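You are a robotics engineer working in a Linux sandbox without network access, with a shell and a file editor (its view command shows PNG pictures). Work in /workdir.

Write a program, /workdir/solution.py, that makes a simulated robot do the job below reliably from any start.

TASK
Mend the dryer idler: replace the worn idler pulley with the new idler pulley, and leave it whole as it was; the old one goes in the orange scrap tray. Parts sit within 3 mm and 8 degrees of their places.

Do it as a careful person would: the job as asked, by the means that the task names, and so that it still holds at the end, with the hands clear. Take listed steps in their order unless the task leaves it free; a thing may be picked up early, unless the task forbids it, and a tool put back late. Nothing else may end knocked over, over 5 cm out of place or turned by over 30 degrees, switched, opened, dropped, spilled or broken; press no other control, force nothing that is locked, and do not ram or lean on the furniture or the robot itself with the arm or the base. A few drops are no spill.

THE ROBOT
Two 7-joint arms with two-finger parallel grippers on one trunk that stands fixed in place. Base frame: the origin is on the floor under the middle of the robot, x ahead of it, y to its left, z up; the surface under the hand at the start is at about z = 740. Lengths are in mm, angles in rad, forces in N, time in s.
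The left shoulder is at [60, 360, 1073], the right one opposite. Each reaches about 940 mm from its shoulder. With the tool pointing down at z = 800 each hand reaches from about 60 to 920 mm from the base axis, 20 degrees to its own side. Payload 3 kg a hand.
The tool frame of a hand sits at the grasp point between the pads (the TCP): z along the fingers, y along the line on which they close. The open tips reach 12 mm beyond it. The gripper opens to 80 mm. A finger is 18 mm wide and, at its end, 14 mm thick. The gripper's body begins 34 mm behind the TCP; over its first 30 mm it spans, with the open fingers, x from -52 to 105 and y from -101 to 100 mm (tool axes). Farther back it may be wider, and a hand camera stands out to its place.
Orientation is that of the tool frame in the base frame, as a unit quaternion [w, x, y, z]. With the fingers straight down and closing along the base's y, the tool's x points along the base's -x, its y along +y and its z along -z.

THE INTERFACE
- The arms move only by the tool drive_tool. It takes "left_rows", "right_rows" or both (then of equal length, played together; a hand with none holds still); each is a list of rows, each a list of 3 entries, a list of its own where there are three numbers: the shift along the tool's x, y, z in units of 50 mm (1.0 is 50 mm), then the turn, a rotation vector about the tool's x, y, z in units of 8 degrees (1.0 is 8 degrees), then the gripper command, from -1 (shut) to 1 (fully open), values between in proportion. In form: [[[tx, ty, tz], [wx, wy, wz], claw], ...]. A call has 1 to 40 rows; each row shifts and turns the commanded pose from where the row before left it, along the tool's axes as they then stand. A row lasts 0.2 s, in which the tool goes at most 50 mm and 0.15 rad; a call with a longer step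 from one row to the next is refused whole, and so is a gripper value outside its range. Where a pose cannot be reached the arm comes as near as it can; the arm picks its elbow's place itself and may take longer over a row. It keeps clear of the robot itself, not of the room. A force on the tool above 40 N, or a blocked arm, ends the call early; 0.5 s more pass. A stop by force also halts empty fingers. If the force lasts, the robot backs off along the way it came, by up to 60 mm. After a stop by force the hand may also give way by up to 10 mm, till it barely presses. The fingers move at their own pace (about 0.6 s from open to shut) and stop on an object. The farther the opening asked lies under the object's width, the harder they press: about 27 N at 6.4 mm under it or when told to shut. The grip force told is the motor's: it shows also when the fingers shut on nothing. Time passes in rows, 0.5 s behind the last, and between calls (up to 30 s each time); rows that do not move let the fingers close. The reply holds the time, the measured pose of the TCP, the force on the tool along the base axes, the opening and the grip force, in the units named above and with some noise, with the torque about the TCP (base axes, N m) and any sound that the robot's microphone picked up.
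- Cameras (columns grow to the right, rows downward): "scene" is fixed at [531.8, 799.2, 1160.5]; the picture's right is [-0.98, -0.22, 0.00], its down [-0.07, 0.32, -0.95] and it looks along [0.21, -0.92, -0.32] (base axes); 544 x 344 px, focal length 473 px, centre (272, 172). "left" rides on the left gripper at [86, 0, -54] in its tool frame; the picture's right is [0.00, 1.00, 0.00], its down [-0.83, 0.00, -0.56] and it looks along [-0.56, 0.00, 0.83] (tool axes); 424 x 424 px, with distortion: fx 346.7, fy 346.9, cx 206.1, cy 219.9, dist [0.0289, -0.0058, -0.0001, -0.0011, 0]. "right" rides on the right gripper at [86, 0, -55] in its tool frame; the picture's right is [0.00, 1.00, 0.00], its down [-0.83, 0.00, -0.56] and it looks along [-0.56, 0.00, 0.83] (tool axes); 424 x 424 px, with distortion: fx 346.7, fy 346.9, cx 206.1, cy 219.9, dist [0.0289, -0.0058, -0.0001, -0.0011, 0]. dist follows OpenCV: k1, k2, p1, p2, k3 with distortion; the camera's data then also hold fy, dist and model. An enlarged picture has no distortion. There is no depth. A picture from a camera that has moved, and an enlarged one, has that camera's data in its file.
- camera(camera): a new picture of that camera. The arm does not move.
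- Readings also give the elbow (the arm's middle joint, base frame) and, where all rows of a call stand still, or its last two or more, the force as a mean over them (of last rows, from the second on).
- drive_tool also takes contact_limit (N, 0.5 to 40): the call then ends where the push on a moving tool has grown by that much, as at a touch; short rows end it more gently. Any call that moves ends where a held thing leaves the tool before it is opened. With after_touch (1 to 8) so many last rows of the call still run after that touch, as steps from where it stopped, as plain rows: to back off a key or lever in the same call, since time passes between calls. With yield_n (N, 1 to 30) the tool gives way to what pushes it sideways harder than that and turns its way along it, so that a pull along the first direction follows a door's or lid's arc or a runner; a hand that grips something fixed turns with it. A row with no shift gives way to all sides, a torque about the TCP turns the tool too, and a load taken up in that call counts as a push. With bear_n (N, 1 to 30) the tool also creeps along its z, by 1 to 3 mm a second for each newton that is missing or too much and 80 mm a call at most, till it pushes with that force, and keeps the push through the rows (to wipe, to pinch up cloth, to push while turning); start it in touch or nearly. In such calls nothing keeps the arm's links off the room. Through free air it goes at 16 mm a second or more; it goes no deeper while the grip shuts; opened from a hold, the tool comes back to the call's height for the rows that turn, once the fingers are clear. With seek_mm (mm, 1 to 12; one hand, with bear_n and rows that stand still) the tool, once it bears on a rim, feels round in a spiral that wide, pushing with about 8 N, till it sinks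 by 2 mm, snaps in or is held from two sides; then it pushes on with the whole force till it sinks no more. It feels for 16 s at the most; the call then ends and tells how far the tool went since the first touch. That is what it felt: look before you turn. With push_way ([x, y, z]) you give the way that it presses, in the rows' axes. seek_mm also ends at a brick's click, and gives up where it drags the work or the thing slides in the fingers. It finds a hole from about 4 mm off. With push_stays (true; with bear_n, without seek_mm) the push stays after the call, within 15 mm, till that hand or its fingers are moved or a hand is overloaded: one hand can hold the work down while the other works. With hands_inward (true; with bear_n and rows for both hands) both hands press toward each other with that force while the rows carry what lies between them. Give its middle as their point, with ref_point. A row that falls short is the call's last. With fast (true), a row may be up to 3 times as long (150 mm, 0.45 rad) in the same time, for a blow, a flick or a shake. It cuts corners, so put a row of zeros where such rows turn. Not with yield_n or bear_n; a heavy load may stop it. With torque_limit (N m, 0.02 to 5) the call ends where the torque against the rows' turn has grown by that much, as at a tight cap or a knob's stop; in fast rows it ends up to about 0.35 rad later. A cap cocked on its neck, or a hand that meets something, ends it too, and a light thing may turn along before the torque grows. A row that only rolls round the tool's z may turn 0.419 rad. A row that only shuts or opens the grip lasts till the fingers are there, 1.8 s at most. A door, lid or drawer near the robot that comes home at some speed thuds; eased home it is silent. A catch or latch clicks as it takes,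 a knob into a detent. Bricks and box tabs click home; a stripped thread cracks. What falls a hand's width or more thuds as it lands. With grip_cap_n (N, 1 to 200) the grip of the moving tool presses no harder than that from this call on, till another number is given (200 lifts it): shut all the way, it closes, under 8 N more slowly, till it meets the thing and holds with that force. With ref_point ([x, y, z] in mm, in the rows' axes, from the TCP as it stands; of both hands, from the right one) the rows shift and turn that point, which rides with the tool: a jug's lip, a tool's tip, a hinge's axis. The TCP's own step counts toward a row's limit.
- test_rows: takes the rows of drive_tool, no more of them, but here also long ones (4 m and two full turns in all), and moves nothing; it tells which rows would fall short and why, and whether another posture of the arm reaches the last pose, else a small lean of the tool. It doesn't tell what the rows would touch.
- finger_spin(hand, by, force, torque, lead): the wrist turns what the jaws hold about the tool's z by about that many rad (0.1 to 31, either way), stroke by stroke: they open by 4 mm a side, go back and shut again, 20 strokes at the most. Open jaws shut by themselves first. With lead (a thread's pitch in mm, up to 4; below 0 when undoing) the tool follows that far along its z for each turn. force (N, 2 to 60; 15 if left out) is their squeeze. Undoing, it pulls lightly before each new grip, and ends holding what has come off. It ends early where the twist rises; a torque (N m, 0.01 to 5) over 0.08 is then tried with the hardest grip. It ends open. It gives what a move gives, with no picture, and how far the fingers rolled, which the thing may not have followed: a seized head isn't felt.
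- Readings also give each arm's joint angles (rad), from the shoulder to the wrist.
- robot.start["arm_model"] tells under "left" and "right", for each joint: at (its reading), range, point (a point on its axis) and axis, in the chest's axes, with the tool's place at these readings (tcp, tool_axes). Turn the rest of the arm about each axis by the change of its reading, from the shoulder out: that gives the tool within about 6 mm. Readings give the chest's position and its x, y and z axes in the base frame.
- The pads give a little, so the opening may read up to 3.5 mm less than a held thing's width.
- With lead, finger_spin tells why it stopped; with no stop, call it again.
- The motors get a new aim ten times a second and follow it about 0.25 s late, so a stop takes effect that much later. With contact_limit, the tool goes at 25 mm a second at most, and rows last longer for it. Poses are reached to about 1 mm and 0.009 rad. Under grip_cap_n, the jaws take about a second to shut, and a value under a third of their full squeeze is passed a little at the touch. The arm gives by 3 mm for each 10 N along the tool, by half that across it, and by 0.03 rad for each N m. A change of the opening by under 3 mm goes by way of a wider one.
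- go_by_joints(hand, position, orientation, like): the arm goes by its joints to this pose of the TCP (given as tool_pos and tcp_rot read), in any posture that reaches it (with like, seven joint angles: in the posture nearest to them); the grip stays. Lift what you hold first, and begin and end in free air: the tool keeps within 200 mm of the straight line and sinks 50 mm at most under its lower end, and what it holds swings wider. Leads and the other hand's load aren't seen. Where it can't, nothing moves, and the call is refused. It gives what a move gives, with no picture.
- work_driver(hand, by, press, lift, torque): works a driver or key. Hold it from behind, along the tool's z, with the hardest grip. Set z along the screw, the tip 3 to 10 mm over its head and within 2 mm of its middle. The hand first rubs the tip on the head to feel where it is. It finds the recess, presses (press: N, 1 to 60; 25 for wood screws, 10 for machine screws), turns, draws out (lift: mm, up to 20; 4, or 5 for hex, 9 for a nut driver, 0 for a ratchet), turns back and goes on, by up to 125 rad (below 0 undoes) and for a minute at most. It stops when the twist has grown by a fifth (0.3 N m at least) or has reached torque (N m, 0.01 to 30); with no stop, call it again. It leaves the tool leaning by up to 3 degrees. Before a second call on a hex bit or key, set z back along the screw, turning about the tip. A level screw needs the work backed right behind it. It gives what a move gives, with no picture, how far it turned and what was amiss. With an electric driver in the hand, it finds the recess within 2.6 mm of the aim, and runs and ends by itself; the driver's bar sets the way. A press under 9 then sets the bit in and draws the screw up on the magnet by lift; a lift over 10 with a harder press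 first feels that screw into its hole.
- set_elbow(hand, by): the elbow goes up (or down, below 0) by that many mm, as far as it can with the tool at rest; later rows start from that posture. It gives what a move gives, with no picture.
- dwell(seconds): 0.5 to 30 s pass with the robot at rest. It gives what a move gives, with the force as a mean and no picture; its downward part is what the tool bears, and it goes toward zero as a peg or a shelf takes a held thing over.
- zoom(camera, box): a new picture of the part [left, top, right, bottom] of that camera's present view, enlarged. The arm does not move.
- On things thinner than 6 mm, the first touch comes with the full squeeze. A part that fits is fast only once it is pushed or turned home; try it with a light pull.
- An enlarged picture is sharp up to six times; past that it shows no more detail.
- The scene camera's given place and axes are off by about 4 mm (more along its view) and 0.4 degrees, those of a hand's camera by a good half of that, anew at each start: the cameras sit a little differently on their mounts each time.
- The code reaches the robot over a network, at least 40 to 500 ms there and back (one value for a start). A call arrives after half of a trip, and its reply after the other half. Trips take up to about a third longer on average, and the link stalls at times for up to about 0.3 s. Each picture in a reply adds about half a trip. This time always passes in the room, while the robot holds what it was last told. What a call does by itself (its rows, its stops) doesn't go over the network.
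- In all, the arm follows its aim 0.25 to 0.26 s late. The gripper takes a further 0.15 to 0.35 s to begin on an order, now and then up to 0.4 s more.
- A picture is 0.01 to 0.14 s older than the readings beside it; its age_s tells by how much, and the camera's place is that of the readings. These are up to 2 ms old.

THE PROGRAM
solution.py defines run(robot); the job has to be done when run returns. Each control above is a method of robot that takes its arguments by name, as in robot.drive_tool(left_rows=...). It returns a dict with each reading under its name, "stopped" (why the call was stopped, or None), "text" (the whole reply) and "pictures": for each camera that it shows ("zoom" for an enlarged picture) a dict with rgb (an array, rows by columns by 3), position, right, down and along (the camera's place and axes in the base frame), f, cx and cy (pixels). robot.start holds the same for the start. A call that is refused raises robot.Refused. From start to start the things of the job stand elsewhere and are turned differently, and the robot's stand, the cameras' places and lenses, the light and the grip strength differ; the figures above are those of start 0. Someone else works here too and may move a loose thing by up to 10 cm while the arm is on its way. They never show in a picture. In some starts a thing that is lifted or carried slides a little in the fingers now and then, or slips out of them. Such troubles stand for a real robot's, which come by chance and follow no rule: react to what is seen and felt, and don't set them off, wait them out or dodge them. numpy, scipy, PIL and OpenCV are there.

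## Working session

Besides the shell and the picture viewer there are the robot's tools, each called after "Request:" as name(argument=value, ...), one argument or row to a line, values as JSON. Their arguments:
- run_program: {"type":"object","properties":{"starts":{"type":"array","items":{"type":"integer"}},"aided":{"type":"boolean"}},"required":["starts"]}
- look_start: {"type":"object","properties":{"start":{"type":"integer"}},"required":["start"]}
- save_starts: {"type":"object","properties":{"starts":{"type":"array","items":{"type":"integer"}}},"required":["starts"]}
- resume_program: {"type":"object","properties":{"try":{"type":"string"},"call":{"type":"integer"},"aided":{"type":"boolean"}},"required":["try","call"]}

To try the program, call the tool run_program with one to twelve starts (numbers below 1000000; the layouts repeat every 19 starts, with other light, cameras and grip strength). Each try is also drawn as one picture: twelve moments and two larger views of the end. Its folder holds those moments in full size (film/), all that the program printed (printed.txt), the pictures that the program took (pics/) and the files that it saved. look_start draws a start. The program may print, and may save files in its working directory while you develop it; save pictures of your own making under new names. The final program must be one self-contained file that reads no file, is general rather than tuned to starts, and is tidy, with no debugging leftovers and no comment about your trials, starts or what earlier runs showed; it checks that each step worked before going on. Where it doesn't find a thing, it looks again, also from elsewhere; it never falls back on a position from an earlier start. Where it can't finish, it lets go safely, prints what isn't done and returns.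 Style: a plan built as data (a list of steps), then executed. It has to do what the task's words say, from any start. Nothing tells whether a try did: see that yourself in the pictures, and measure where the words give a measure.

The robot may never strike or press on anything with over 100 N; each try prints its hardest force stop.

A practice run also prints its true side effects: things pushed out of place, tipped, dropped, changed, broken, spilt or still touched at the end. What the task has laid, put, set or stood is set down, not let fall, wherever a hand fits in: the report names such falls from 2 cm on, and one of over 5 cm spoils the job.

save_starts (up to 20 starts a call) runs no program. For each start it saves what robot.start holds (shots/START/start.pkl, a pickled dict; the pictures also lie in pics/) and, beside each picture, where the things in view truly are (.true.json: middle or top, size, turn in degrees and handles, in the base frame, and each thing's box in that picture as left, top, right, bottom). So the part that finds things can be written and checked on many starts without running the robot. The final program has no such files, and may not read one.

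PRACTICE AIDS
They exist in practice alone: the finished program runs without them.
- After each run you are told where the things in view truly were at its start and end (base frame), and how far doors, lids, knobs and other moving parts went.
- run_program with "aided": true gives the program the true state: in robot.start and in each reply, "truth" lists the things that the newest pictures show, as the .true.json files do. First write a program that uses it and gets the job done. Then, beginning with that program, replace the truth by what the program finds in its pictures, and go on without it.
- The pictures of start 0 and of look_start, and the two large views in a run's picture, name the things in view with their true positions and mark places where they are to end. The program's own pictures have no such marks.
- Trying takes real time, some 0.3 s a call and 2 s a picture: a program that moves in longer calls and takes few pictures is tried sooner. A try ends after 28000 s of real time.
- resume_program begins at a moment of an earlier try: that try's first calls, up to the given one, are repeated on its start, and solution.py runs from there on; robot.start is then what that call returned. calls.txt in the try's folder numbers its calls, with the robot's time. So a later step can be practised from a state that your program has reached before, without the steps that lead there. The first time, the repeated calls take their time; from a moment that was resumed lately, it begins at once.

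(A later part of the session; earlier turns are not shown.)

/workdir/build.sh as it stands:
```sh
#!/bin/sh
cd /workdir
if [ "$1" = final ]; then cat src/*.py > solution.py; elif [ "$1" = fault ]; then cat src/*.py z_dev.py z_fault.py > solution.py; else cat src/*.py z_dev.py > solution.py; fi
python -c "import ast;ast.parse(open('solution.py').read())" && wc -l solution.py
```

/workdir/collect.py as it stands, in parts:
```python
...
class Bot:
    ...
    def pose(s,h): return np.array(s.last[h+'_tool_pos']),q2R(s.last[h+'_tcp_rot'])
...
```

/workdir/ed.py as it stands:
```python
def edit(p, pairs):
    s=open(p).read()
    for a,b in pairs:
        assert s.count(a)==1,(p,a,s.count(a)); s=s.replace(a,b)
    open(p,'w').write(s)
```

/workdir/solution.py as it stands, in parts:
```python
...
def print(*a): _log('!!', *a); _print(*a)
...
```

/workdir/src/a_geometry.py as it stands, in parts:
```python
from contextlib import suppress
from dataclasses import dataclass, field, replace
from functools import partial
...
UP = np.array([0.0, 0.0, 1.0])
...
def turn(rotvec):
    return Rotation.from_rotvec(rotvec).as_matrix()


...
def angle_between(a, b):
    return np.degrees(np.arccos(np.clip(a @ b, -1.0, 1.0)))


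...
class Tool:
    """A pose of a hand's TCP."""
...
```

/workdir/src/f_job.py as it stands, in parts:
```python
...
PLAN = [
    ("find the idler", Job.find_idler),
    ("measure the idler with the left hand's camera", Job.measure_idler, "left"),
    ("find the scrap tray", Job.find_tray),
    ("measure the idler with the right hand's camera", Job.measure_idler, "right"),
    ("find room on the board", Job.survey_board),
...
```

```bash
cd /workdir && cat src/c_finders.py src/d_arm.py
```

```text
# ---------------------------------------------------------------- finding things

GOOD_MATCH = 0.65
DEPTHS = (0.82, 0.86, 0.9, 0.95, 1.0, 1.05, 1.1, 1.15)
PLATE_CORNERS = np.array([[-50, -50, 0], [120, -50, 0], [120, 50, 0], [-50, 50, 0]], float)
PLATE_TOP = -20.0
BOARD_TOP = -32.0
TRAY_RIM = 30.0
TRAY_FLOOR = 4.0


def tints(rgb):
    """How strongly red outweighs green, and the hue from red (0) to yellow (1)."""
    r, g, b = np.moveaxis(rgb, -1, 0)
    return (r - g) / (r + 10), (g - b) / np.maximum(r - b, 1)


def reddish(rgb, least=0.4, most_yellow=0.2):
    strength, hue = tints(rgb)
    return (strength > least) & (hue < most_yellow)


def orange(rgb):
    strength, hue = tints(rgb)
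    return (strength > 0.33) & (hue > 0.2) & (hue < 0.5) & (rgb[..., 2] < 0.4 * rgb[..., 0])


def blobs(mask, least):
    """The convex outlines of the mask's patches, the largest first."""
    mask = cv2.morphologyEx(np.uint8(mask), cv2.MORPH_OPEN, np.ones((3, 3)))
    contours = cv2.findContours(mask, cv2.RETR_EXTERNAL, cv2.CHAIN_APPROX_SIMPLE)[0]
    contours = sorted(contours, key=cv2.contourArea, reverse=True)
    return [cv2.convexHull(c)[:, 0].astype(float) for c in contours if cv2.contourArea(c) > least]


def circle(pose, radius, height, count=24):
    a = np.linspace(0, 2 * np.pi, count, endpoint=False)
    rim = np.c_[np.cos(a), np.sin(a)] @ np.array(across(pose.axis))
    return pose.centre + radius * rim + height * pose.axis


def colour_at(view, points):
    return np.median(sample(view.rgb, view.project(points)), 0)


def leaning(degrees, count, axis=UP):
    u, v = across(axis)
    return [turn(np.radians(degrees) * (u * np.cos(a) + v * np.sin(a))) @ axis
            for a in np.linspace(0, 2 * np.pi, count, endpoint=False)]


def slid(view, shape, guess, reach):
    pixel, score = slide(view, shape, guess, reach)
    distance = np.linalg.norm(guess.centre - view.eye)
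    return Pose(view.eye + distance * view.rays(pixel), guess.axis, score)


def best_first(poses):
    return sorted(poses, key=lambda pose: -pose.match)


def fits(view, shape, centre, axes, reach, depths=(0.95, 1.0, 1.05), keep=4, **trust):
    """Poses of the shape that explain the edges near centre, the best first."""
    centres = [view.eye + depth * (centre - view.eye) for depth in depths]
    rough = [best_first(slid(view, shape, Pose(c, axis), reach) for c in centres)[0]
             for axis in axes]
    rough = rough[:1] + best_first(rough[1:])[:keep]
    return best_first(refine(view, shape, pose, **trust) for pose in rough)


def polished(view, shape, pose):
    """Tries poses close by as well, since a fit can catch on the wrong one of two edges."""
    for _ in range(3):
        if not 0.4 < pose.match < 0.85:
            break
        other = fits(view, shape, pose.centre, [pose.axis] + leaning(7, 7, pose.axis), 8,
                     np.linspace(0.92, 1.08, 9), keep=6)[0]
        if other.match < pose.match + 0.01:
            break
        pose = other
    return pose


def shows_face(view, pose):
    return abs(unit(view.eye - pose.centre) @ pose.axis) > 0.35


def likely_spots(view, shape, z, axes, count):
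    """Where in the whole picture the shape could be, with its middle at about height z."""
    height, width = view.free.shape
    spots = []
    for pixel in np.mgrid[30:width:52, 30:height:52].reshape(2, -1).T:
        centre = view.at_height(pixel.astype(float), z)
        if np.linalg.norm(centre - view.eye) < 520:
            guesses = [Pose(centre, axis) for axis in axes]
            spots += [slid(view, shape, pose, 27) for pose in guesses if shows_face(view, pose)]
    apart = []
    for spot in best_first(spots):
        if all(np.linalg.norm(spot.centre - other.centre) > 25 for other in apart):
            apart.append(spot)
    return [spot.centre for spot in apart[:count]]


def red_spots(view):
    """Each red patch taken as the cap: where it would be, going by its size."""
    spots = []
    for hull in blobs(reddish(view.rgb), 120)[:6] + blobs(reddish(view.rgb, 0.22), 120)[:6]:
        moments = cv2.moments(np.float32(hull))
        ray = view.rays(np.array([moments["m10"], moments["m01"]]) / moments["m00"])
        slant = (ray @ view.axes[:, 2]) ** 1.5
        spot = view.eye + ray * view.focal[0] * np.sqrt(620 / moments["m00"]) / slant
        if all(np.linalg.norm(spot - other) > 20 for other in spots):
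            spots.append(spot)
    return spots


def facing(view, pose):
    return replace(pose, axis=pose.axis * np.sign(pose.axis @ (view.eye - pose.centre)))


def looks_worn(view, pose):
    """The worn pulley is dark brown, and the belt has left its drum black."""
    pose = facing(view, pose)
    face = colour_at(view, circle(pose, 25.5, 11)) + 1
    sight = unit(view.eye - pose.centre)
    drum = circle(pose, 25, 0, 48)
    drum = drum[np.argsort(-drum @ sight)[:7]]
    shade = min(colour_at(view, drum)[2] / face[2], 1) if sight @ pose.axis < 0.9 else 0.5
    brightness = face.mean() / np.percentile(view.rgb.mean(2), 90)
    return bool(face[2] / face[0] + shade + brightness < 2.09)


def find_capped_pulley(view):
    """The worn pulley on its shaft, with the cap on top."""
    for spot in red_spots(view):
        pose = fits(view, CAPPED_PULLEY, spot - CAP_SEAT * UP, [UP], 10, DEPTHS, tilt=0.001)[0]
        if pose.match > GOOD_MATCH and looks_worn(view, pose):
            return pose
    return None


def find_pulley(view, bench, part, worn):
    """The worn or the new pulley, flat or not: where it was, else anywhere in the picture."""
    flat = [UP] + leaning(14, 6) + leaning(28, 10)
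    steep = leaning(44, 14) + leaning(60, 16) + leaning(75, 16) + leaning(90, 16)[:8]

    def searches():
        if part.pose:
            yield [part.pose.centre], flat, 30
            yield [part.pose.centre], steep, 30
        yield likely_spots(view, PULLEY, bench.board + 14, [UP] + leaning(24, 6), 5), flat, 10
        yield likely_spots(view, PULLEY, bench.board + 26, steep[:14:2] + steep[-8:], 5), steep, 10

    for spots, axes, reach in searches():
        found = []
        for spot in spots:
            facing_us = [axis for axis in axes if shows_face(view, Pose(spot, axis))]
            found += fits(view, PULLEY, spot, [facing(view, Pose(spot, axis)).axis
                                               for axis in facing_us], reach)[:1]
        for pose in best_first(found)[:3]:
            pose = polished(view, PULLEY, pose)
            if (pose.match > GOOD_MATCH and bench.could_hold(part, pose) and shows_face(view, pose)
                    and looks_worn(view, pose) == worn):
                return replace(pose, axis=pose.axis * np.sign(pose.axis[2] + 1e-6))
    return None


def red_overlap(view, pose):
    """How well the cap's silhouette and the red patch under it agree (0 to 1)."""
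    rims = view.project(np.vstack([circle(pose, 13, -8), circle(pose, 12.5, 7.5)]))
    inside = np.zeros(view.free.shape, np.uint8)
    cv2.fillConvexPoly(inside, cv2.convexHull(np.int32(np.round(rims))), 1)
    around = cv2.dilate(inside, np.ones((15, 15))) * view.free > 0
    inside = inside * view.free > 0
    agreed = np.sum(inside & reddish(view.rgb, 0.15, 0.35))
    return agreed / max(np.sum(inside | around & reddish(view.rgb)), 1)


def find_cap(view, bench, part):
    """The cap, however it lies; its axis points from its open end to its closed one."""
    flat = [UP] + leaning(20, 6)
    steep = leaning(45, 8) + leaning(68, 12) + leaning(90, 24)[:12]
    spots = [spot for spot in red_spots(view) if abs(spot[2] - bench.board) < 110]
    if part.pose:
        spots.sort(key=lambda spot: np.linalg.norm(spot - part.pose.centre))
    for spot in spots:
        found = []
        for axes, favour in ((flat, 1.1), (steep, 1.0)):
            axes = [facing(view, Pose(spot, axis)).axis for axis in axes]
            found += [replace(pose, match=favour * pose.match * red_overlap(view, pose) ** 4)
                      for pose in fits(view, CAP, spot, axes + [-a for a in axes], 6, DEPTHS)]
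        pose = facing(view, best_first(found)[0])
        if pose.match > 0.35 and bench.could_hold(part, pose) and shows_face(view, pose):
            hollow = (colour_at(view, circle(pose, 3.5, 8)).sum()
                      < 0.65 * colour_at(view, circle(pose, 10.3, 8)).sum())
            axis = -pose.axis if hollow else pose.axis
            upright = UP if angle_between(axis, UP) < 20 else axis
            for z in (bench.board + CAP.half_height(upright), bench.seat[2] + CAP_SEAT):
                if abs(z - pose.centre[2]) < 6:
                    return Pose(view.at_height(view.project(pose.centre), z), upright)
            return Pose(pose.centre, axis)
    return None


def find_held(view, shape, expected):
    """The part between the fingers or just ahead of them; it may have slid or turned."""
    closing = view.tool.axes[:, 1]
    axes = [turn(closing * np.radians(a)) @ expected.axis for a in range(-30, 31, 10)]
    found = fits(view, shape, expected.centre, axes, 36, DEPTHS[2:-1], keep=6)
    found.append(refine(view, shape, expected))
    found.append(polished(view, shape, best_first(found)[0]))
    found = [pose for pose in found
             if pose.match > 0.5 and abs((pose.centre - view.tool.position) @ closing) < 6]
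    if shape is CAP:
        found = [replace(pose, match=pose.match * red_overlap(view, pose) ** 2) for pose in found]
    return best_first(found)[0] if found else None


def find_shaft(view, shape, seat, reach):
    """The shaft with what is on it, within reach pixels of where it was."""
    pixel, _ = slide(view, shape, Pose(seat), reach)
    pose = refine(view, shape, Pose(view.at_height(pixel, seat[2])), (20.0, 20.0, 0.2), 0.001)
    return pose if pose.match > 0.5 else None


def plate_corners(seat, heading):
    return seat + PLATE_TOP * UP + PLATE_CORNERS @ turn(UP * np.radians(heading)).T


def find_plate_heading(view, seat):
    """The way from the shaft along the base plate of the idler."""
    def score(heading):
        corners = plate_corners(seat, heading)
        sides = np.roll(corners, -1, 0) - corners
        points = (corners + np.linspace(0.05, 0.95, 25)[:, None, None] * sides).reshape(-1, 3)
        pixels, normals = view.normals(points, np.tile(unit(sides), (25, 1)))
        way = np.round(np.arctan2(normals[:, 1], normals[:, 0]) / np.pi * EDGE_WAYS).astype(int)
        x, y = np.round(pixels).astype(int).T
        shown = view.shows(pixels)
        return view.edges()[way[shown] % EDGE_WAYS, y[shown], x[shown]].sum()

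    return float(max(range(-180, 180), key=score))


def find_tray(view, board):
    """The corners of the tray's foot, if the whole tray is in the picture."""
    for hull in blobs(orange(view.rgb), 2500)[:3]:
        middle = hull.mean(0)
        if not view.shows(hull + 3 * unit(hull - middle)).all():
            continue
        rim, foot = (np.float32(view.at_height(hull, board + h)[:, :2]) for h in (TRAY_RIM, 2))
        area, shared = cv2.intersectConvexConvex(cv2.convexHull(rim), cv2.convexHull(foot))
        if area > 0:
            box = cv2.minAreaRect(shared)
            if 100 < min(box[1]) and max(box[1]) < 142 and area > 0.88 * np.prod(box[1]):
                return np.c_[cv2.boxPoints(box), np.full(4, board)]
    return None


def is_bare(view, spot, radius):
    """Whether the picture shows nothing but plain surface round the spot."""
    points = np.vstack([circle(Pose(spot), r, 0, 48) for r in np.arange(0, radius, 1.5)])
    pixels = view.project(points)
    tones = sample(view.tone, pixels)
    plane = np.c_[points[:, :2] - spot[:2], np.ones(len(points))]
    rest = tones - plane @ np.linalg.lstsq(plane, tones, rcond=None)[0]
    return bool(view.shows(pixels).all() and np.percentile(np.abs(rest).max(1), 99) < 0.16)


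def locate_together(views, poses):
    """One thing seen from several sides: its place, and the shift of the camera on its mount."""
    rows, sums = [np.c_[np.zeros((3, 3)), np.eye(3) / 2.5]], [np.zeros(3)]
    for view, pose in zip(views, poses):
        sight = unit(pose.centre - view.eye)
        weight = np.eye(3) / 0.35 + np.outer(sight, sight) * (1 / 0.8 - 1 / 0.35)
        rows.append(weight @ np.c_[np.eye(3), -view.axes])
        sums.append(weight @ pose.centre)
    answer = np.linalg.lstsq(np.vstack(rows), np.concatenate(sums), rcond=None)[0]
    return answer[:3], answer[3:]


# ---------------------------------------------------------------- the arms

CAMERA_PLACE = np.array([86.0, 0.0, -55.0])
CAMERA_SIGHT = np.array([-0.5625, 0.0, 0.8268])
FULL_OPENING = 80.0
RELEASE = 13.0
MOST_STRETCH = 710.0
MOST_TWIST = 105.0
MOST_LEAN = 60.0


class Trouble(Exception):
    """Something went wrong that a fresh look and another try may mend."""


def expect(condition, complaint):
    if not condition:
        raise Trouble(complaint)


class Arm:
    """One arm. Its moves count from the measured pose, so errors don't add up."""

    def __init__(self, robot, name):
        self.robot, self.name = robot, name
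        self.side = 1 if name == "left" else -1
        self.shoulder = np.array([60.0, 360.0 * self.side, 1073.0])
        self.home = Tool(np.array([470.0, 390.0 * self.side, 990.0]), tool_axes(0))
        self.reply = robot.start
        self.opening = FULL_OPENING
        self.mount = np.zeros(3)
        self.load = None
        self.hold = None
        self.sounds = ""

    @property
    def tool(self):
        w, x, y, z = self.reply[f"{self.name}_tcp_rot"]
        return Tool(np.array(self.reply[f"{self.name}_tool_pos"], float),
                    Rotation.from_quat([x, y, z, w]).as_matrix())

    @property
    def gap(self):
        return self.reply[f"{self.name}_finger_gap"]

    @property
    def held(self):
        """Where the load is, going by how it was last seen in the fingers."""
        return self.tool.to_base(self.hold)

    @property
    def crooked(self):
        """Whether the shoulder has wound itself round toward the ends of its joints."""
        joints = self.reply[f"{self.name}_joint angles"]
        return max(abs(joints[0]), abs(joints[2])) > 1.5

    def stretch(self, tool):
        """How far the wrist would be from the shoulder."""
        way, along = tool.backed(207).position - self.shoulder, tool.axes[:, 2]
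        return np.linalg.norm(way - 88 * unit(way - (way @ along) * along))

    def bearing(self, point):
        return heading_of(point - self.shoulder)

    def twist(self, tool):
        return abs(tool.heading - self.bearing(tool.position))

    def in_reach(self, tool):
        """The pose, drawn toward the shoulder if it is too far out."""
        excess = max(self.stretch(tool) - MOST_STRETCH, 0)
        return tool.shifted(-excess * level(self.bearing(tool.position)))

    def straighten(self):
        """From near home, takes up the posture that the arm began with."""
        x, y, z, w = Rotation.from_matrix(self.home.axes).as_quat().tolist()
        self.reply = self.robot.go_by_joints(
            hand=self.name, position=self.home.position.tolist(), orientation=[w, x, y, z],
            like=self.robot.start[f"{self.name}_joint angles"])

    def drive(self, path, step=30.0, **options):
        """Goes through the poses; tells why it stopped early, if it did."""
        rows, here = [], self.tool
        for goal in path:
            for tool in between(here, goal, step):
                rows.append([((tool.position - here.position) @ here.axes / 50).tolist(),
                             (rotvec_of(here.axes.T @ tool.axes) / np.radians(8)).tolist(),
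                             2 * self.opening / FULL_OPENING - 1])
                here = tool
        for first in range(0, len(rows), 40):
            self.reply = self.robot.drive_tool(**{f"{self.name}_rows": rows[first:first + 40]},
                                               **options)
            self.sounds += "".join(line for line in self.reply["text"].splitlines()
                                   if "heard" in line)
            if self.load and self.gap < self.load.width - 6:
                lost, self.load = self.load, None
                lost.pose = Pose(self.held.centre - 25 * UP)
                raise Trouble(f"the {lost.name} slipped out of the fingers")
            if self.reply["stopped"]:
                break
        return self.reply["stopped"]

    def move(self, *path, **options):
        stopped = self.drive(path, **options)
        expect(not stopped, f"the {self.name} arm was {stopped}")

    def settle(self, goal, within=0.8):
        """Goes gently to the pose and corrects what is left over."""
        for _ in range(4):
            self.move(goal, step=8.0, contact_limit=8)
            if np.linalg.norm(self.tool.position - goal.position) < within:
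                return
        expect(np.linalg.norm(self.tool.position - goal.position) < 3.5,
               f"the {self.name} arm falls short")

    def feel(self, by, force, step=3.0):
        """Moves until it touches something; tells whether it did."""
        return bool(self.drive([self.tool.shifted(by)], step, contact_limit=force))

    def press(self, force, **options):
        """Presses straight down with this force."""
        self.drive([self.tool] * 10, bear_n=force, push_way=(-UP @ self.tool.axes).tolist(),
                   **options)

    def grip(self, opening):
        self.opening = min(opening, FULL_OPENING)
        self.move(self.tool)

    def let_go(self):
        """Opens a little and draws the fingers up from the part."""
        part, self.load = self.load, None
        part.pose = self.held
        self.grip(part.opening)
        self.move(self.tool.shifted(35 * UP), step=10.0)

    def look(self):
        picture = self.robot.camera(camera=self.name)["pictures"][self.name]
        return View(picture, self.tool, self.gap, self.mount)

    def lookout(self, target, distance, turned=0.0, lean=0.0):
        """A pose within reach that has the target in the middle of the picture."""
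        for more in range(0, 36, 4):
            axes = tool_axes(self.bearing(target) * min(more / 8, 1) + turned, lean + more)
            tool = Tool(target - axes @ (CAMERA_PLACE + distance * CAMERA_SIGHT), axes)
            if self.stretch(tool) < MOST_STRETCH - 5 and self.twist(tool) < MOST_TWIST:
                return tool
        return None


def grid(xs, ys, z):
    return np.array([[x, y, z] for x in xs for y in ys], float)


def hand_points(opening):
    """The underside of a hand, in its tool frame: fingers, body and camera."""
    fingers = [grid((-9, 0, 9), (-opening / 2 - y, opening / 2 + y), z)
               for y, z in ((0, 12), (7, 12), (14, 12), (18, -6), (26, -18), (34, -30))]
    body = grid(np.linspace(-52, 40, 8), np.linspace(-101, 101, 15), -34)
    camera = grid(np.linspace(52, 106, 5), np.linspace(-35, 35, 6), -40)
    return np.vstack(fingers + [body, camera])


def part_points(shape, pose):
    return np.vstack([circle(pose, shape.radius * share, shape.top * end, 16)
                      for share in (0.0, 0.5, 1.0) for end in (-1, 1)])
```

```bash
cd /workdir && cat src/e_bench.py src/f_job.py
```

```text
# ---------------------------------------------------------------- the bench

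@dataclass(frozen=True)
class Block:
    """An obstacle: a strip from a to b, with a rounded margin and sloping flanks."""
    a: np.ndarray
    b: np.ndarray
    top: float
    half_width: float = 0.0
    margin: float = 0.0

    def distance(self, points):
        heading = heading_of(self.b - self.a)
        local = (points - (self.a + self.b) / 2) @ np.c_[level(heading), level(heading + 90)]
        beyond = np.abs(local) - [flat_distance(self.a, self.b) / 2, self.half_width]
        return np.maximum(np.linalg.norm(np.maximum(beyond, 0), axis=-1) - self.margin, 0)

    def clearance(self, points):
        return np.min(points[:, 2] - self.top + 2 * self.distance(points))


@dataclass(eq=False)
class Part:
    """grip: how far over its middle it is held; seat: its height on the shaft; push: to seat it."""
    name: str
    shape: Shape
    find: Callable
    grip: float
    seat: float
    push: float
    snaps: bool = False
    snapped: bool = False
    pose: Pose = None

    @property
    def width(self):
        return 2 * self.shape.radius

    @property
    def opening(self):
        return self.width + RELEASE


class Bench:
    """What has been seen of the idler and of what stands round it."""
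    REAR = 135.0

    def __init__(self, parts):
        self.parts = parts
        self.seat = None
        self.heading = None
        self.tray = None
        self.bare_spots = []

    @property
    def board(self):
        return self.seat[2] + BOARD_TOP

    def could_hold(self, part, pose):
        """Whether the part could lie there: not in another one, nor on the leaflet at the rear."""
        taken = any(np.linalg.norm(other.pose.centre - pose.centre) < 10
                    for other in self.parts if other is not part and other.pose)
        return (-15 < pose.centre[2] - self.board < 85 and pose.centre[0] < self.seat[0] + 150
                and not taken)

    def on_shaft(self, pose):
        return (flat_distance(pose.centre, self.seat) < 6 and pose.tilt < 20
                and -6 < pose.centre[2] - self.seat[2] < SHAFT_TIP + 6)

    def in_tray(self, pose):
        inside = cv2.pointPolygonTest(np.float32(self.tray[:, :2]), tuple(pose.centre[:2]), True)
        return inside > 12 and pose.centre[2] < self.board + TRAY_RIM + 4

    def plate(self):
        way = level(self.heading)
        return Block(self.seat - 50 * way, self.seat + 120 * way, self.seat[2] + PLATE_TOP, 50)

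    def blocks(self, without=None):
        """All that a hand has to keep off."""
        if self.seat is None:
            return []
        seat = self.seat
        rear = seat + [self.REAR + 200, 0, 0]
        blocks = [Block(rear - [0, 400, 0], rear + [0, 400, 0], self.board + 400),
                  Block(seat, seat, seat[2] + SHAFT_TIP, margin=7)]
        if self.heading is not None:
            way, spring = level(self.heading), seat + 32 * level(self.heading - 90)
            blocks += [self.plate(), Block(seat, seat + 72 * way, seat[2] - 13, margin=20),
                       Block(seat + 70 * way, seat + 70 * way, seat[2] - 7, margin=11),
                       Block(spring + 32 * way, spring + 84 * way, seat[2] - 8, margin=7)]
        if self.tray is not None:
            blocks += [Block(a, b, self.board + TRAY_RIM, margin=3)
                       for a, b in zip(self.tray, np.roll(self.tray, 1, 0))]
        for part in self.parts:
            if part is not without and part.pose is not None:
                centre = part.pose.centre
                blocks.append(Block(centre, centre, centre[2] + part.shape.half_height(
                    part.pose.axis), margin=part.shape.radius))
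        return blocks

    @staticmethod
    def hazard(arm, tool, opening, blocks, floor, slack):
        """How awkward the pose is; infinite if out of reach or over slack mm deep in something."""
        stretch, twist = arm.stretch(tool), arm.twist(tool)
        if stretch > MOST_STRETCH or twist > MOST_TWIST or tool.lean > MOST_LEAN:
            return np.inf
        points = tool.place(hand_points(opening))
        clear = np.array([block.clearance(points) for block in blocks])
        overlap = max(-clear.min(), floor + 1 - points[:, 2].min(), 0)
        if overlap > slack:
            return np.inf
        return (10 * overlap + np.sum(np.maximum(20 - clear, 0) ** 2) / 40
                + max(stretch - 680, 0) ** 2 / 200 + (twist / 70) ** 2)

    def route(self, arm, goal):
        """A way to the goal over all obstacles; a held part is carried no higher than it must."""
        points = hand_points(arm.gap)
        margin, floor = 14, 48
        if arm.load:
            points = np.vstack([points, part_points(arm.load.shape, arm.hold)])
            margin, floor = 8, 32
        path = [arm.tool, *map(arm.in_reach, between(arm.tool, goal, 15 if arm.load else 30))]
        if self.seat is None:
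            return path[1:]
        blocks = self.blocks()
        lowest = []
        for tool in path:
            placed = tool.place(points)
            clear = min([placed[:, 2].min() - self.board - floor]
                        + [block.clearance(placed) - margin for block in blocks])
            lowest.append(tool.position[2] - clear)
        heights = np.array([max(lowest[max(i - 1, 0):i + 2]) for i in range(len(path))])
        planned = np.array([tool.position[2] for tool in path])
        if arm.load:
            planned[1:-1] = 0
        return [tool.shifted((z - tool.position[2]) * UP)
                for tool, z in zip(path, np.maximum(heights, planned))]


# ---------------------------------------------------------------- the job

HOVER = 50.0
PEEK = 45.0
HEADINGS = range(-130, 131, 10)
LEANS = (0, 8, 14, 20, 26, -8, -16, -24)
TIPPING_LEANS = range(-52, 37, 8)
TILTS = (0, 15, 30, 45, 95, 105, 112, 180)
CLOSE_SIGHTS = ((170, 0, 0), (230, 60, 12), (230, -60, 12), (210, 70, -26), (210, -70, -26))
SWEEP = np.array([[x, y, 760.0] for x in (710, 570) for y in (-50, 190, -270)])


def least(options):
    """Of options that begin with their hazard, the least one; None if none is possible."""
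    return min((option for option in options if option[0] < np.inf),
               key=lambda option: option[0], default=None)


class Job:
    """The things that the steps of the plan do. Each raises Trouble unless it has worked."""

    def __init__(self, robot):
        self.arms = {name: Arm(robot, name) for name in ("left", "right")}
        self.active = self.arms["left"]
        self.parts = {
            "cap": Part("retainer cap", CAP, find_cap, 7, CAP_SEAT, 18, snaps=True),
            "worn": Part("worn pulley", PULLEY, partial(find_pulley, worn=True), 8, 0, 10),
            "new": Part("new pulley", PULLEY, partial(find_pulley, worn=False), 8, 0, 10)}
        self.bench = Bench(list(self.parts.values()))
        self.failed_grips = []

    # ---- getting about and looking

    def park(self, arm):
        if np.linalg.norm(arm.tool.position - arm.home.position) > 25:
            arm.move(*self.bench.route(arm, arm.home))

    def travel(self, arm, goal):
        for other in self.arms.values():
            if other is not arm:
                self.park(other)
        self.active = arm
        if arm.crooked and not arm.load:
            self.park(arm)
            arm.straighten()
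        arm.move(*self.bench.route(arm, goal))

    def looks(self, sights, arm=None):
        """A picture for each (target, distance, turned, lean) that can be reached."""
        for target, *how in sights:
            over = Tool(target + 80 * UP, tool_axes(0))
            nearer = arm or min(self.arms.values(),
                                key=lambda a: a.stretch(over) - 70 * (a is self.active))
            lookout = nearer.lookout(target, *how)
            if lookout:
                nearer.opening = nearer.opening if nearer.load else FULL_OPENING
                self.travel(nearer, lookout)
                yield nearer.look()

    def sweep(self, first):
        """Pictures of ever more of the bench, beginning near the point."""
        targets = sorted(SWEEP, key=lambda target: flat_distance(target, first))
        return self.looks((target, 380, turned) for turned in (0, 40) for target in targets)

    def spot(self, part, view):
        pose = part.find(view, self.bench, part)
        part.pose = pose or part.pose
        return pose is not None

    def spot_nearby(self, part):
        sights = [(part.pose.centre, *how) for how in CLOSE_SIGHTS]
        return any(self.spot(part, view) for view in self.looks(sights))

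    def locate(self, part):
        """Looks where the part was, then all over, and then at it from close by."""
        before = part.pose
        if before and self.spot_nearby(part):
            if flat_distance(part.pose.centre, before.centre) < 30 or self.spot_nearby(part):
                return part.pose
        first = before.centre if before else self.bench.seat - 100 * level(self.bench.heading)
        for view in self.sweep(first):
            if self.spot(part, view) and self.spot_nearby(part):
                return part.pose
        raise Trouble(f"the {part.name} is nowhere to be seen")

    # ---- taking stock

    def find_idler(self):
        for view in self.sweep(SWEEP[0]):
            pose = find_capped_pulley(view)
            if pose:
                return self.note_idler(pose.centre)
        raise Trouble("the idler is nowhere to be seen")

    def note_idler(self, seat):
        self.bench.seat = seat
        self.parts["worn"].pose = Pose(seat)
        self.parts["cap"].pose = Pose(seat + CAP_SEAT * UP)

    def measure_idler(self, hand):
        """Sees the idler from several sides, which also trues up this hand's camera."""
        arm, seat = self.arms[hand], self.bench.seat
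        sights = [(seat, 170, *how) for how in ((-55, 0), (0, 24), (55, 0), (0, 0))]
        views, poses = [], []
        for view in self.looks(sights, arm):
            pose = fits(view, CAPPED_PULLEY, seat, [UP], 40, DEPTHS[2:], tilt=0.001)[0]
            if pose.match > GOOD_MATCH:
                views.append(view)
                poses.append(pose)
        if len(views) < 3:
            self.find_idler()
            raise Trouble("the idler isn't where it was seen")
        seat, shift = locate_together(views, poses)
        arm.mount = arm.mount + shift
        self.note_idler(seat)

    def survey_board(self):
        """Notes how the base plate lies and where there is room to lay a part aside."""
        bench = self.bench
        around = [bench.seat + BOARD_TOP * UP + reach * level(way)
                  for reach in (98, 120, 150) for way in range(120, 301, 15)]
        sights = [(bench.seat + [-20, -50, BOARD_TOP], 360, turned) for turned in (0, 30, -30)]
        for view in self.looks(sights):
            bench.heading = find_plate_heading(view, bench.seat)
            bench.bare_spots = [spot for spot in around
                                if bench.plate().distance(spot) > 40 and is_bare(view, spot, 30)]
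            if bench.bare_spots:
                return
        raise Trouble("there is no room to lay a part aside")

    def find_tray(self):
        bench = self.bench
        bench.tray = bench.tray if bench.tray is not None else next(
            (tray for view in self.sweep(bench.seat + [0, 200, 0])
             if (tray := find_tray(view, bench.board)) is not None), None)
        expect(bench.tray is not None, "the scrap tray is nowhere to be seen")
        for view in self.looks((bench.tray.mean(0), *how) for how in ((250, 0), (330, 30))):
            tray = find_tray(view, bench.board)
            if tray is not None:
                bench.tray = tray
                return
        bench.tray = None
        raise Trouble("the scrap tray isn't where it was seen")

    def find_part(self, name):
        self.locate(self.parts[name])

    # ---- choosing poses

    def placing(self, arm, part, hold, spots):
        """The least awkward pose in which the arm has the part at a spot, after its hazard.

        Off the shaft, a part that can't be held level may be left to tip over by itself.
        """
        bench, blocks = self.bench, self.bench.blocks(without=part)
        on_shaft = bench.on_shaft(Pose(spots[0]))

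        def hazard(tool):
            passed = [tool, self.peeking(part, tool)] if on_shaft else [tool]
            slack = 0 if on_shaft else 3
            return sum(bench.hazard(arm, pose, part.opening, blocks, bench.board, slack)
                       for pose in passed)

        axis = tool_axes(0) @ hold.axis
        for tilt in TILTS[:1] if on_shaft else TILTS:
            tilted = turn(unit(np.cross(UP, axis)) * np.radians(tilt)) @ UP
            raised = (part.shape.half_height(tilted) - part.shape.top) * UP
            leant = swing(axis, tilted) @ tool_axes(0)
            ways = [turn(UP * np.radians(heading)) @ leant for heading in range(-180, 180, 10)]
            tools = [(rank, Tool(spot + raised - axes @ hold.centre, axes))
                     for rank, spot in enumerate(spots) for axes in ways]
            best = least((tilt + rank / 2 + hazard(tool), tool) for rank, tool in tools)
            if best:
                return best
        return None

    @staticmethod
    def poised(part, seated):
        """From the pose with the part seated, the one with it just over the tip of the shaft."""
        return seated.shifted((SHAFT_TIP + 6 + part.shape.top - part.seat) * UP)

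    def peeking(self, part, seated):
        """A little past the shaft, where the camera sees both it and the held part."""
        return self.poised(part, seated).shifted(PEEK * level(seated.heading) + 3 * UP)

    def gripping(self, part, spots, slack=6):
        """The arm and the pose best fit to take the part to a spot, after their hazard."""
        bench, pose = self.bench, part.pose
        pose = Pose(pose.centre) if pose.tilt < 3 else pose
        blocks = bench.blocks(without=part)
        floor = min(bench.board, pose.centre[2] - part.shape.top)
        families = [[swing(UP, pose.axis) @ tool_axes(heading, lean) for heading in HEADINGS]
                    for lean in LEANS if pose.tilt < 50]
        if pose.tilt > 165:
            families += [[tool_axes(h, lean) for h in HEADINGS] for lean in TIPPING_LEANS]
        elif pose.tilt > 30:
            families += [[tool_axes(heading_of(way * pose.axis), lean)]
                         for way in (1, -1) for lean in TIPPING_LEANS]

        def hazard(arm, grip):
            failures = sum(flat_distance(grip.position, failed.position) < 15
                           and abs(grip.heading - failed.heading) < 35
                           for failed in self.failed_grips)
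            return bench.hazard(arm, grip, part.opening, blocks, floor, slack) + 20 * failures

        options = []
        for arm in self.arms.values():
            for family in families:
                grips = [Tool(pose.centre, axes).backed(part.grip) for axes in family]
                taking = least((hazard(arm, grip), grip) for grip in grips)
                leaving = taking and self.placing(arm, part, taking[1].to_tool(pose), spots)
                if leaving:
                    bother = leaving[1].lean / 5 + (arm is not self.active)
                    options.append((taking[0] + leaving[0] + bother, arm, taking[1]))
        return least(options)

    def free_spots(self, part, pose):
        """Where the part's middle can rest, the best first. Turning it over takes more room."""
        bench = self.bench
        away, count = (0, 2) if pose.tilt < 10 else (150, 10)
        others = [other.pose.centre for other in self.parts.values()
                  if other is not part and other.pose and not bench.on_shaft(other.pose)]

        def drawback(spot):
            room = min([flat_distance(spot, other) for other in others] + [130])
            stretch = self.active.stretch(Tool(spot, tool_axes(0)))
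            return (0.5 * abs(flat_distance(spot, bench.seat) - away) + 0.05 * stretch - room
                    + 100 * (stretch > MOST_STRETCH) + 200 * (room < 65))

        spots = sorted(bench.bare_spots, key=drawback)[:count]
        return [spot + part.shape.top * UP for spot in spots]

    # ---- handling

    def approach(self, part, spots):
        """Brings an open hand over the part, following it if it has moved; gives arm and grip."""
        for _ in range(5):
            choice = self.gripping(part, spots) or self.gripping(part, spots, slack=18)
            expect(choice, f"there is no way to take the {part.name}")
            _, arm, grip = choice
            self.failed_grips.append(grip)
            arm.opening = part.opening
            self.travel(arm, grip.backed(HOVER))
            pose = find_held(arm.look(), part.shape, part.pose)
            if pose and np.linalg.norm(pose.centre - part.pose.centre) < 7:
                return arm, grip.shifted((pose.centre - part.pose.centre) * [1, 1, 0])
            self.locate(part)
        raise Trouble(f"the {part.name} doesn't lie still")

    def take(self, part, spots):
        """Picks the part up in a way that suits the spots where it may go; gives the arm."""
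        arm, grip = self.approach(part, spots)
        touched = arm.feel(grip.position - arm.tool.position, 6, step=5.0)
        pose = find_held(arm.look(), part.shape, part.pose)
        expect(pose and np.linalg.norm(pose.centre - part.pose.centre) < 8
               and np.linalg.norm(grip.position - arm.tool.position) < 9,
               f"the {part.name} isn't between the fingers")
        grip = Tool(pose.centre, grip.axes).backed(part.grip)
        if touched:
            grip = grip.shifted(max(arm.tool.position[2] + 1 - grip.position[2], 0) * UP)
        arm.settle(grip, 1.0)
        arm.grip(0)
        expect(-4 < arm.gap - part.width < 2, f"the fingers didn't close on the {part.name}")
        self.failed_grips.clear()
        arm.load, arm.hold = part, arm.tool.to_tool(pose)
        part.pose, part.snapped = None, False
        self.lift(arm)
        self.see_hold(arm, arm.look())
        return arm

    def lift(self, arm):
        arm.move(self.bench.route(arm, arm.tool)[0], step=4.0 if arm.load else 10.0)

    @staticmethod
    def see_hold(arm, view):
        """Notes how the load sits in the fingers; gives how far it has slid since the last look."""
        before = arm.held
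        pose = find_held(view, arm.load.shape, before)
        if pose is None:
            return np.inf
        arm.hold = arm.tool.to_tool(pose)
        return np.linalg.norm(pose.centre - before.centre) + angle_between(pose.axis, before.axis) / 3

    @staticmethod
    def levelled(arm, spot):
        axes = swing(arm.held.axis, UP) @ arm.tool.axes
        return Tool(spot - axes @ arm.hold.centre, axes)

    def set_down(self, arm, spots):
        part = arm.load
        for _ in range(3):
            choice = self.placing(arm, part, arm.hold, spots)
            expect(choice, f"there is no way to set the {part.name} down")
            self.travel(arm, choice[1].shifted(25 * UP))
            if not 2.5 < self.see_hold(arm, arm.look()) < np.inf:
                break
        arm.settle(choice[1].shifted(9 * UP), 1.0)
        touched = arm.feel(-25 * UP, 4)
        expect(touched and arm.tool.position[2] < choice[1].position[2] + 7,
               f"the {part.name} didn't come to rest where it should")
        arm.let_go()

    def see_shaft(self, arm, view):
        """Notes where the shaft is now, for the idler stands loose on the board."""
        bench = self.bench
        shape = SHAFT if arm.load.shape is PULLEY else OPEN_PULLEY
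        pose = find_shaft(view, shape, bench.seat, 36)
        if pose is None:
            sights = [(bench.seat, 170, turned) for turned in (0, 40, -40)]
            pose = next(filter(None, (find_shaft(other, shape, bench.seat, 120)
                                      for other in self.looks(sights, arm))), None)
        expect(pose, "the shaft is nowhere to be seen")
        bench.seat = np.r_[pose.centre[:2], bench.seat[2]]

    def put_on_shaft(self, arm):
        part, bench = arm.load, self.bench
        for _ in range(3):
            choice = self.placing(arm, part, arm.hold, [bench.seat + part.seat * UP])
            expect(choice, f"the {part.name} sits badly in the fingers")
            self.travel(arm, self.peeking(part, choice[1]))
            view = arm.look()
            self.see_hold(arm, view)
            self.see_shaft(arm, view)
            for _ in range(3):
                arm.settle(self.poised(part, self.levelled(arm, bench.seat + part.seat * UP)))
                slid_by = self.see_hold(arm, arm.look())
                if slid_by < 1.2:
                    break
            expect(slid_by < np.inf, f"the {part.name} can't be made out in the fingers")
            if self.push_home(arm):
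                return arm.let_go()
            self.lift(arm)
            self.see_hold(arm, arm.look())
        raise Trouble(f"the {part.name} won't go onto the shaft")

    def push_home(self, arm):
        """Lowers the load onto the shaft, feeling for its hole if need be; tells if it is home."""
        part = arm.load

        def proud():
            return arm.held.centre[2] - self.bench.seat[2] - part.seat

        arm.sounds = ""
        arm.feel(-(proud() + 4) * UP, 8, step=2.5)
        if proud() > 3:
            arm.press(part.push, seek_mm=4)
        if not part.snaps:
            return proud() < 5
        if "snap" not in arm.sounds and proud() < 4:
            arm.press(part.push)
        part.snapped = "snap" in arm.sounds or proud() < 3 and arm.feel(4 * UP, 4, step=0.4)
        return part.snapped

    # ---- moving the parts

    def shift_aside(self, part):
        spots = self.free_spots(part, part.pose)
        self.set_down(self.take(part, spots), spots)

    def lies_aside(self, part):
        return flat_distance(np.array(self.bench.bare_spots), self.locate(part).centre).min() < 30

    def lay_aside(self, name):
        part = self.parts[name]
        if not self.lies_aside(part):
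            self.shift_aside(part)
            expect(self.lies_aside(part), f"the {part.name} is still in the way")

    def is_scrapped(self, part, spot):
        """In the tray, and lying flat in its middle unless the fingers can't get at it."""
        pose = self.locate(part)
        tidy = pose.tilt < 8 and np.linalg.norm(pose.centre - spot) < 10
        return self.bench.in_tray(pose) and (tidy or not self.gripping(part, [spot]))

    def scrap(self, name):
        part = self.parts[name]
        self.find_tray()
        spot = self.bench.tray.mean(0) + (TRAY_FLOOR + part.shape.top) * UP
        if not self.is_scrapped(part, spot):
            self.set_down(self.take(part, [spot]), [spot])
            expect(self.is_scrapped(part, spot), f"the {part.name} doesn't lie flat in the tray")

    def is_mounted(self, part):
        pose = self.locate(part)
        return (self.bench.on_shaft(pose) and pose.tilt < 4 and part.snapped == part.snaps
                and abs(pose.centre[2] - self.bench.seat[2] - part.seat) < 2.5)

    def mount(self, name):
        part = self.parts[name]
        if self.is_mounted(part):
            return
        spots = [self.bench.seat + part.seat * UP]
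        for _ in range(4):
            if self.gripping(part, spots):
                break
            self.shift_aside(part)
            self.locate(part)
        self.put_on_shaft(self.take(part, spots))
        expect(self.is_mounted(part), f"the {part.name} isn't home on the shaft")

    def inspect(self):
        """The new pulley is on the shaft under the cap, and the worn one lies in the tray."""
        self.scrap("worn")
        seat = self.bench.seat
        for view in self.looks((seat, 170, turned) for turned in (0, 40, -40)):
            pose = find_shaft(view, CAPPED_PULLEY, seat, 60)
            if (pose and not looks_worn(view, pose)
                    and red_overlap(view, Pose(pose.centre + CAP_SEAT * UP)) > 0.75):
                return
        raise Trouble("the idler doesn't look whole")

    def clear_hands(self):
        for arm in self.arms.values():
            self.park(arm)

    def recover(self):
        """Sets down whatever is still held, and lifts the open hand clear."""
        arm = self.active
        if arm.load:
            with suppress(Trouble):
                self.set_down(arm, self.free_spots(arm.load, arm.held))
        if arm.load:
            with suppress(Trouble):
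                arm.feel((self.bench.board - 15 - arm.held.centre[2]) * UP, 4)
                arm.let_go()
        with suppress(Trouble):
            arm.grip(max(arm.opening, arm.gap + RELEASE))
            self.lift(arm)


# ---------------------------------------------------------------- the plan

TRIES = 6

PLAN = [
    ("find the idler", Job.find_idler),
    ("measure the idler with the left hand's camera", Job.measure_idler, "left"),
    ("find the scrap tray", Job.find_tray),
    ("measure the idler with the right hand's camera", Job.measure_idler, "right"),
    ("find room on the board", Job.survey_board),
    ("find the new pulley", Job.find_part, "new"),
    ("pull off the retainer cap and lay it aside", Job.lay_aside, "cap"),
    ("lay the worn pulley in the scrap tray", Job.scrap, "worn"),
    ("put the new pulley on the shaft", Job.mount, "new"),
    ("press the retainer cap back on", Job.mount, "cap"),
    ("inspect the work", Job.inspect),
    ("take the hands clear", Job.clear_hands),
]


def carry_out(robot, job, step):
    """Tries a step until it has worked; tells whether it has."""
    words, action, *subject = step
    for _ in range(TRIES):
        try:
            action(job, *subject)
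            return True
        except (Trouble, robot.Refused) as trouble:
            print(f"While trying to {words}: {trouble}.")
            with suppress(robot.Refused):
                job.recover()
    return False


def run(robot):
    job = Job(robot)
    for number, step in enumerate(PLAN):
        if not carry_out(robot, job, step):
            with suppress(Trouble, robot.Refused):
                job.clear_hands()
            print("Not done: " + "; ".join(words for words, *_ in PLAN[number:]) + ".")
            return
    print("The new pulley is on the idler under its cap, and the worn one is in the scrap tray.")
```

```bash
cd /workdir && python - <<'EOF'
from ed import edit
edit('src/f_job.py', [
 ("TRIES = 6", "TRIES = 8"),
])
EOF
./build.sh final; awk 'length>100{print FILENAME": "FNR": "length": "$0}' solution.py; python -m pyflakes solution.py 2>&1 | head; python - <<'EOF'
import ast,re
src=open('/workdir/solution.py').read()
t=ast.parse(src)
names=set()
for n in ast.walk(t):
    if isinstance(n,(ast.FunctionDef,ast.ClassDef)): names.add(n.name)
for n in t.body:
    if isinstance(n,ast.Assign):
        for x in n.targets:
            if isinstance(x,ast.Name): names.add(x.id)
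for n in sorted(names):
    c=len(re.findall(r'\b'+n+r'\b',src))
    if c<2: print('unused',n,c)
EOF
```

```text
1387 solution.py
solution.py: 111: 102:     return [Tool(a.position + s * way, turn((first + s * (last - first)) * UP) @ turn(s * tip) @ rest)
solution.py: 1196: 102:         return np.linalg.norm(pose.centre - before.centre) + angle_between(pose.axis, before.axis) / 3
python3.13: No module named pyflakes
unused run 1
```

```bash
cd /workdir && python - <<'EOF'
from ed import edit
edit('src/a_geometry.py', [
 ("from contextlib import suppress\n",
  '''"""Replaces the worn pulley of a dryer idler, working from the pictures of the hand cameras.

The retainer cap is pulled off and laid aside, the worn pulley goes into the scrap tray, the new
one goes onto the shaft and the cap is pressed back on. PLAN, at the end, lists the steps.
Lengths are in mm; headings, leans and tilts are in degrees.
"""
from contextlib import suppress
'''),
 ("""    return [Tool(a.position + s * way, turn((first + s * (last - first)) * UP) @ turn(s * tip) @ rest)
            for s in np.linspace(0, 1, count + 2)[1:]]""",
  """    return [Tool(a.position + s * way,
                 turn((first + s * (last - first)) * UP) @ turn(s * tip) @ rest)
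            for s in np.linspace(0, 1, count + 2)[1:]]"""),
])
edit('src/f_job.py', [
 ("""        return np.linalg.norm(pose.centre - before.centre) + angle_between(pose.axis, before.axis) / 3""",
  """        tipped = angle_between(pose.axis, before.axis)
        return np.linalg.norm(pose.centre - before.centre) + tipped / 3"""),
])
EOF
./build.sh final; awk 'length>100{print FILENAME": "FNR": "length": "$0}' solution.py; grep -n "print\|open(\|#" solution.py | grep -v "# ----"; python -c "import solution; print('ok')"; md5sum solution.py
```

```text
1395 solution.py
149:# Heights on the shaft count from the middle of a seated pulley.
1381:            print(f"While trying to {words}: {trouble}.")
1393:            print("Not done: " + "; ".join(words for words, *_ in PLAN[number:]) + ".")
1395:    print("The new pulley is on the idler under its cap, and the worn one is in the scrap tray.")
ok
106f6a4b220ca956db88953d0d8aff87  solution.py
```

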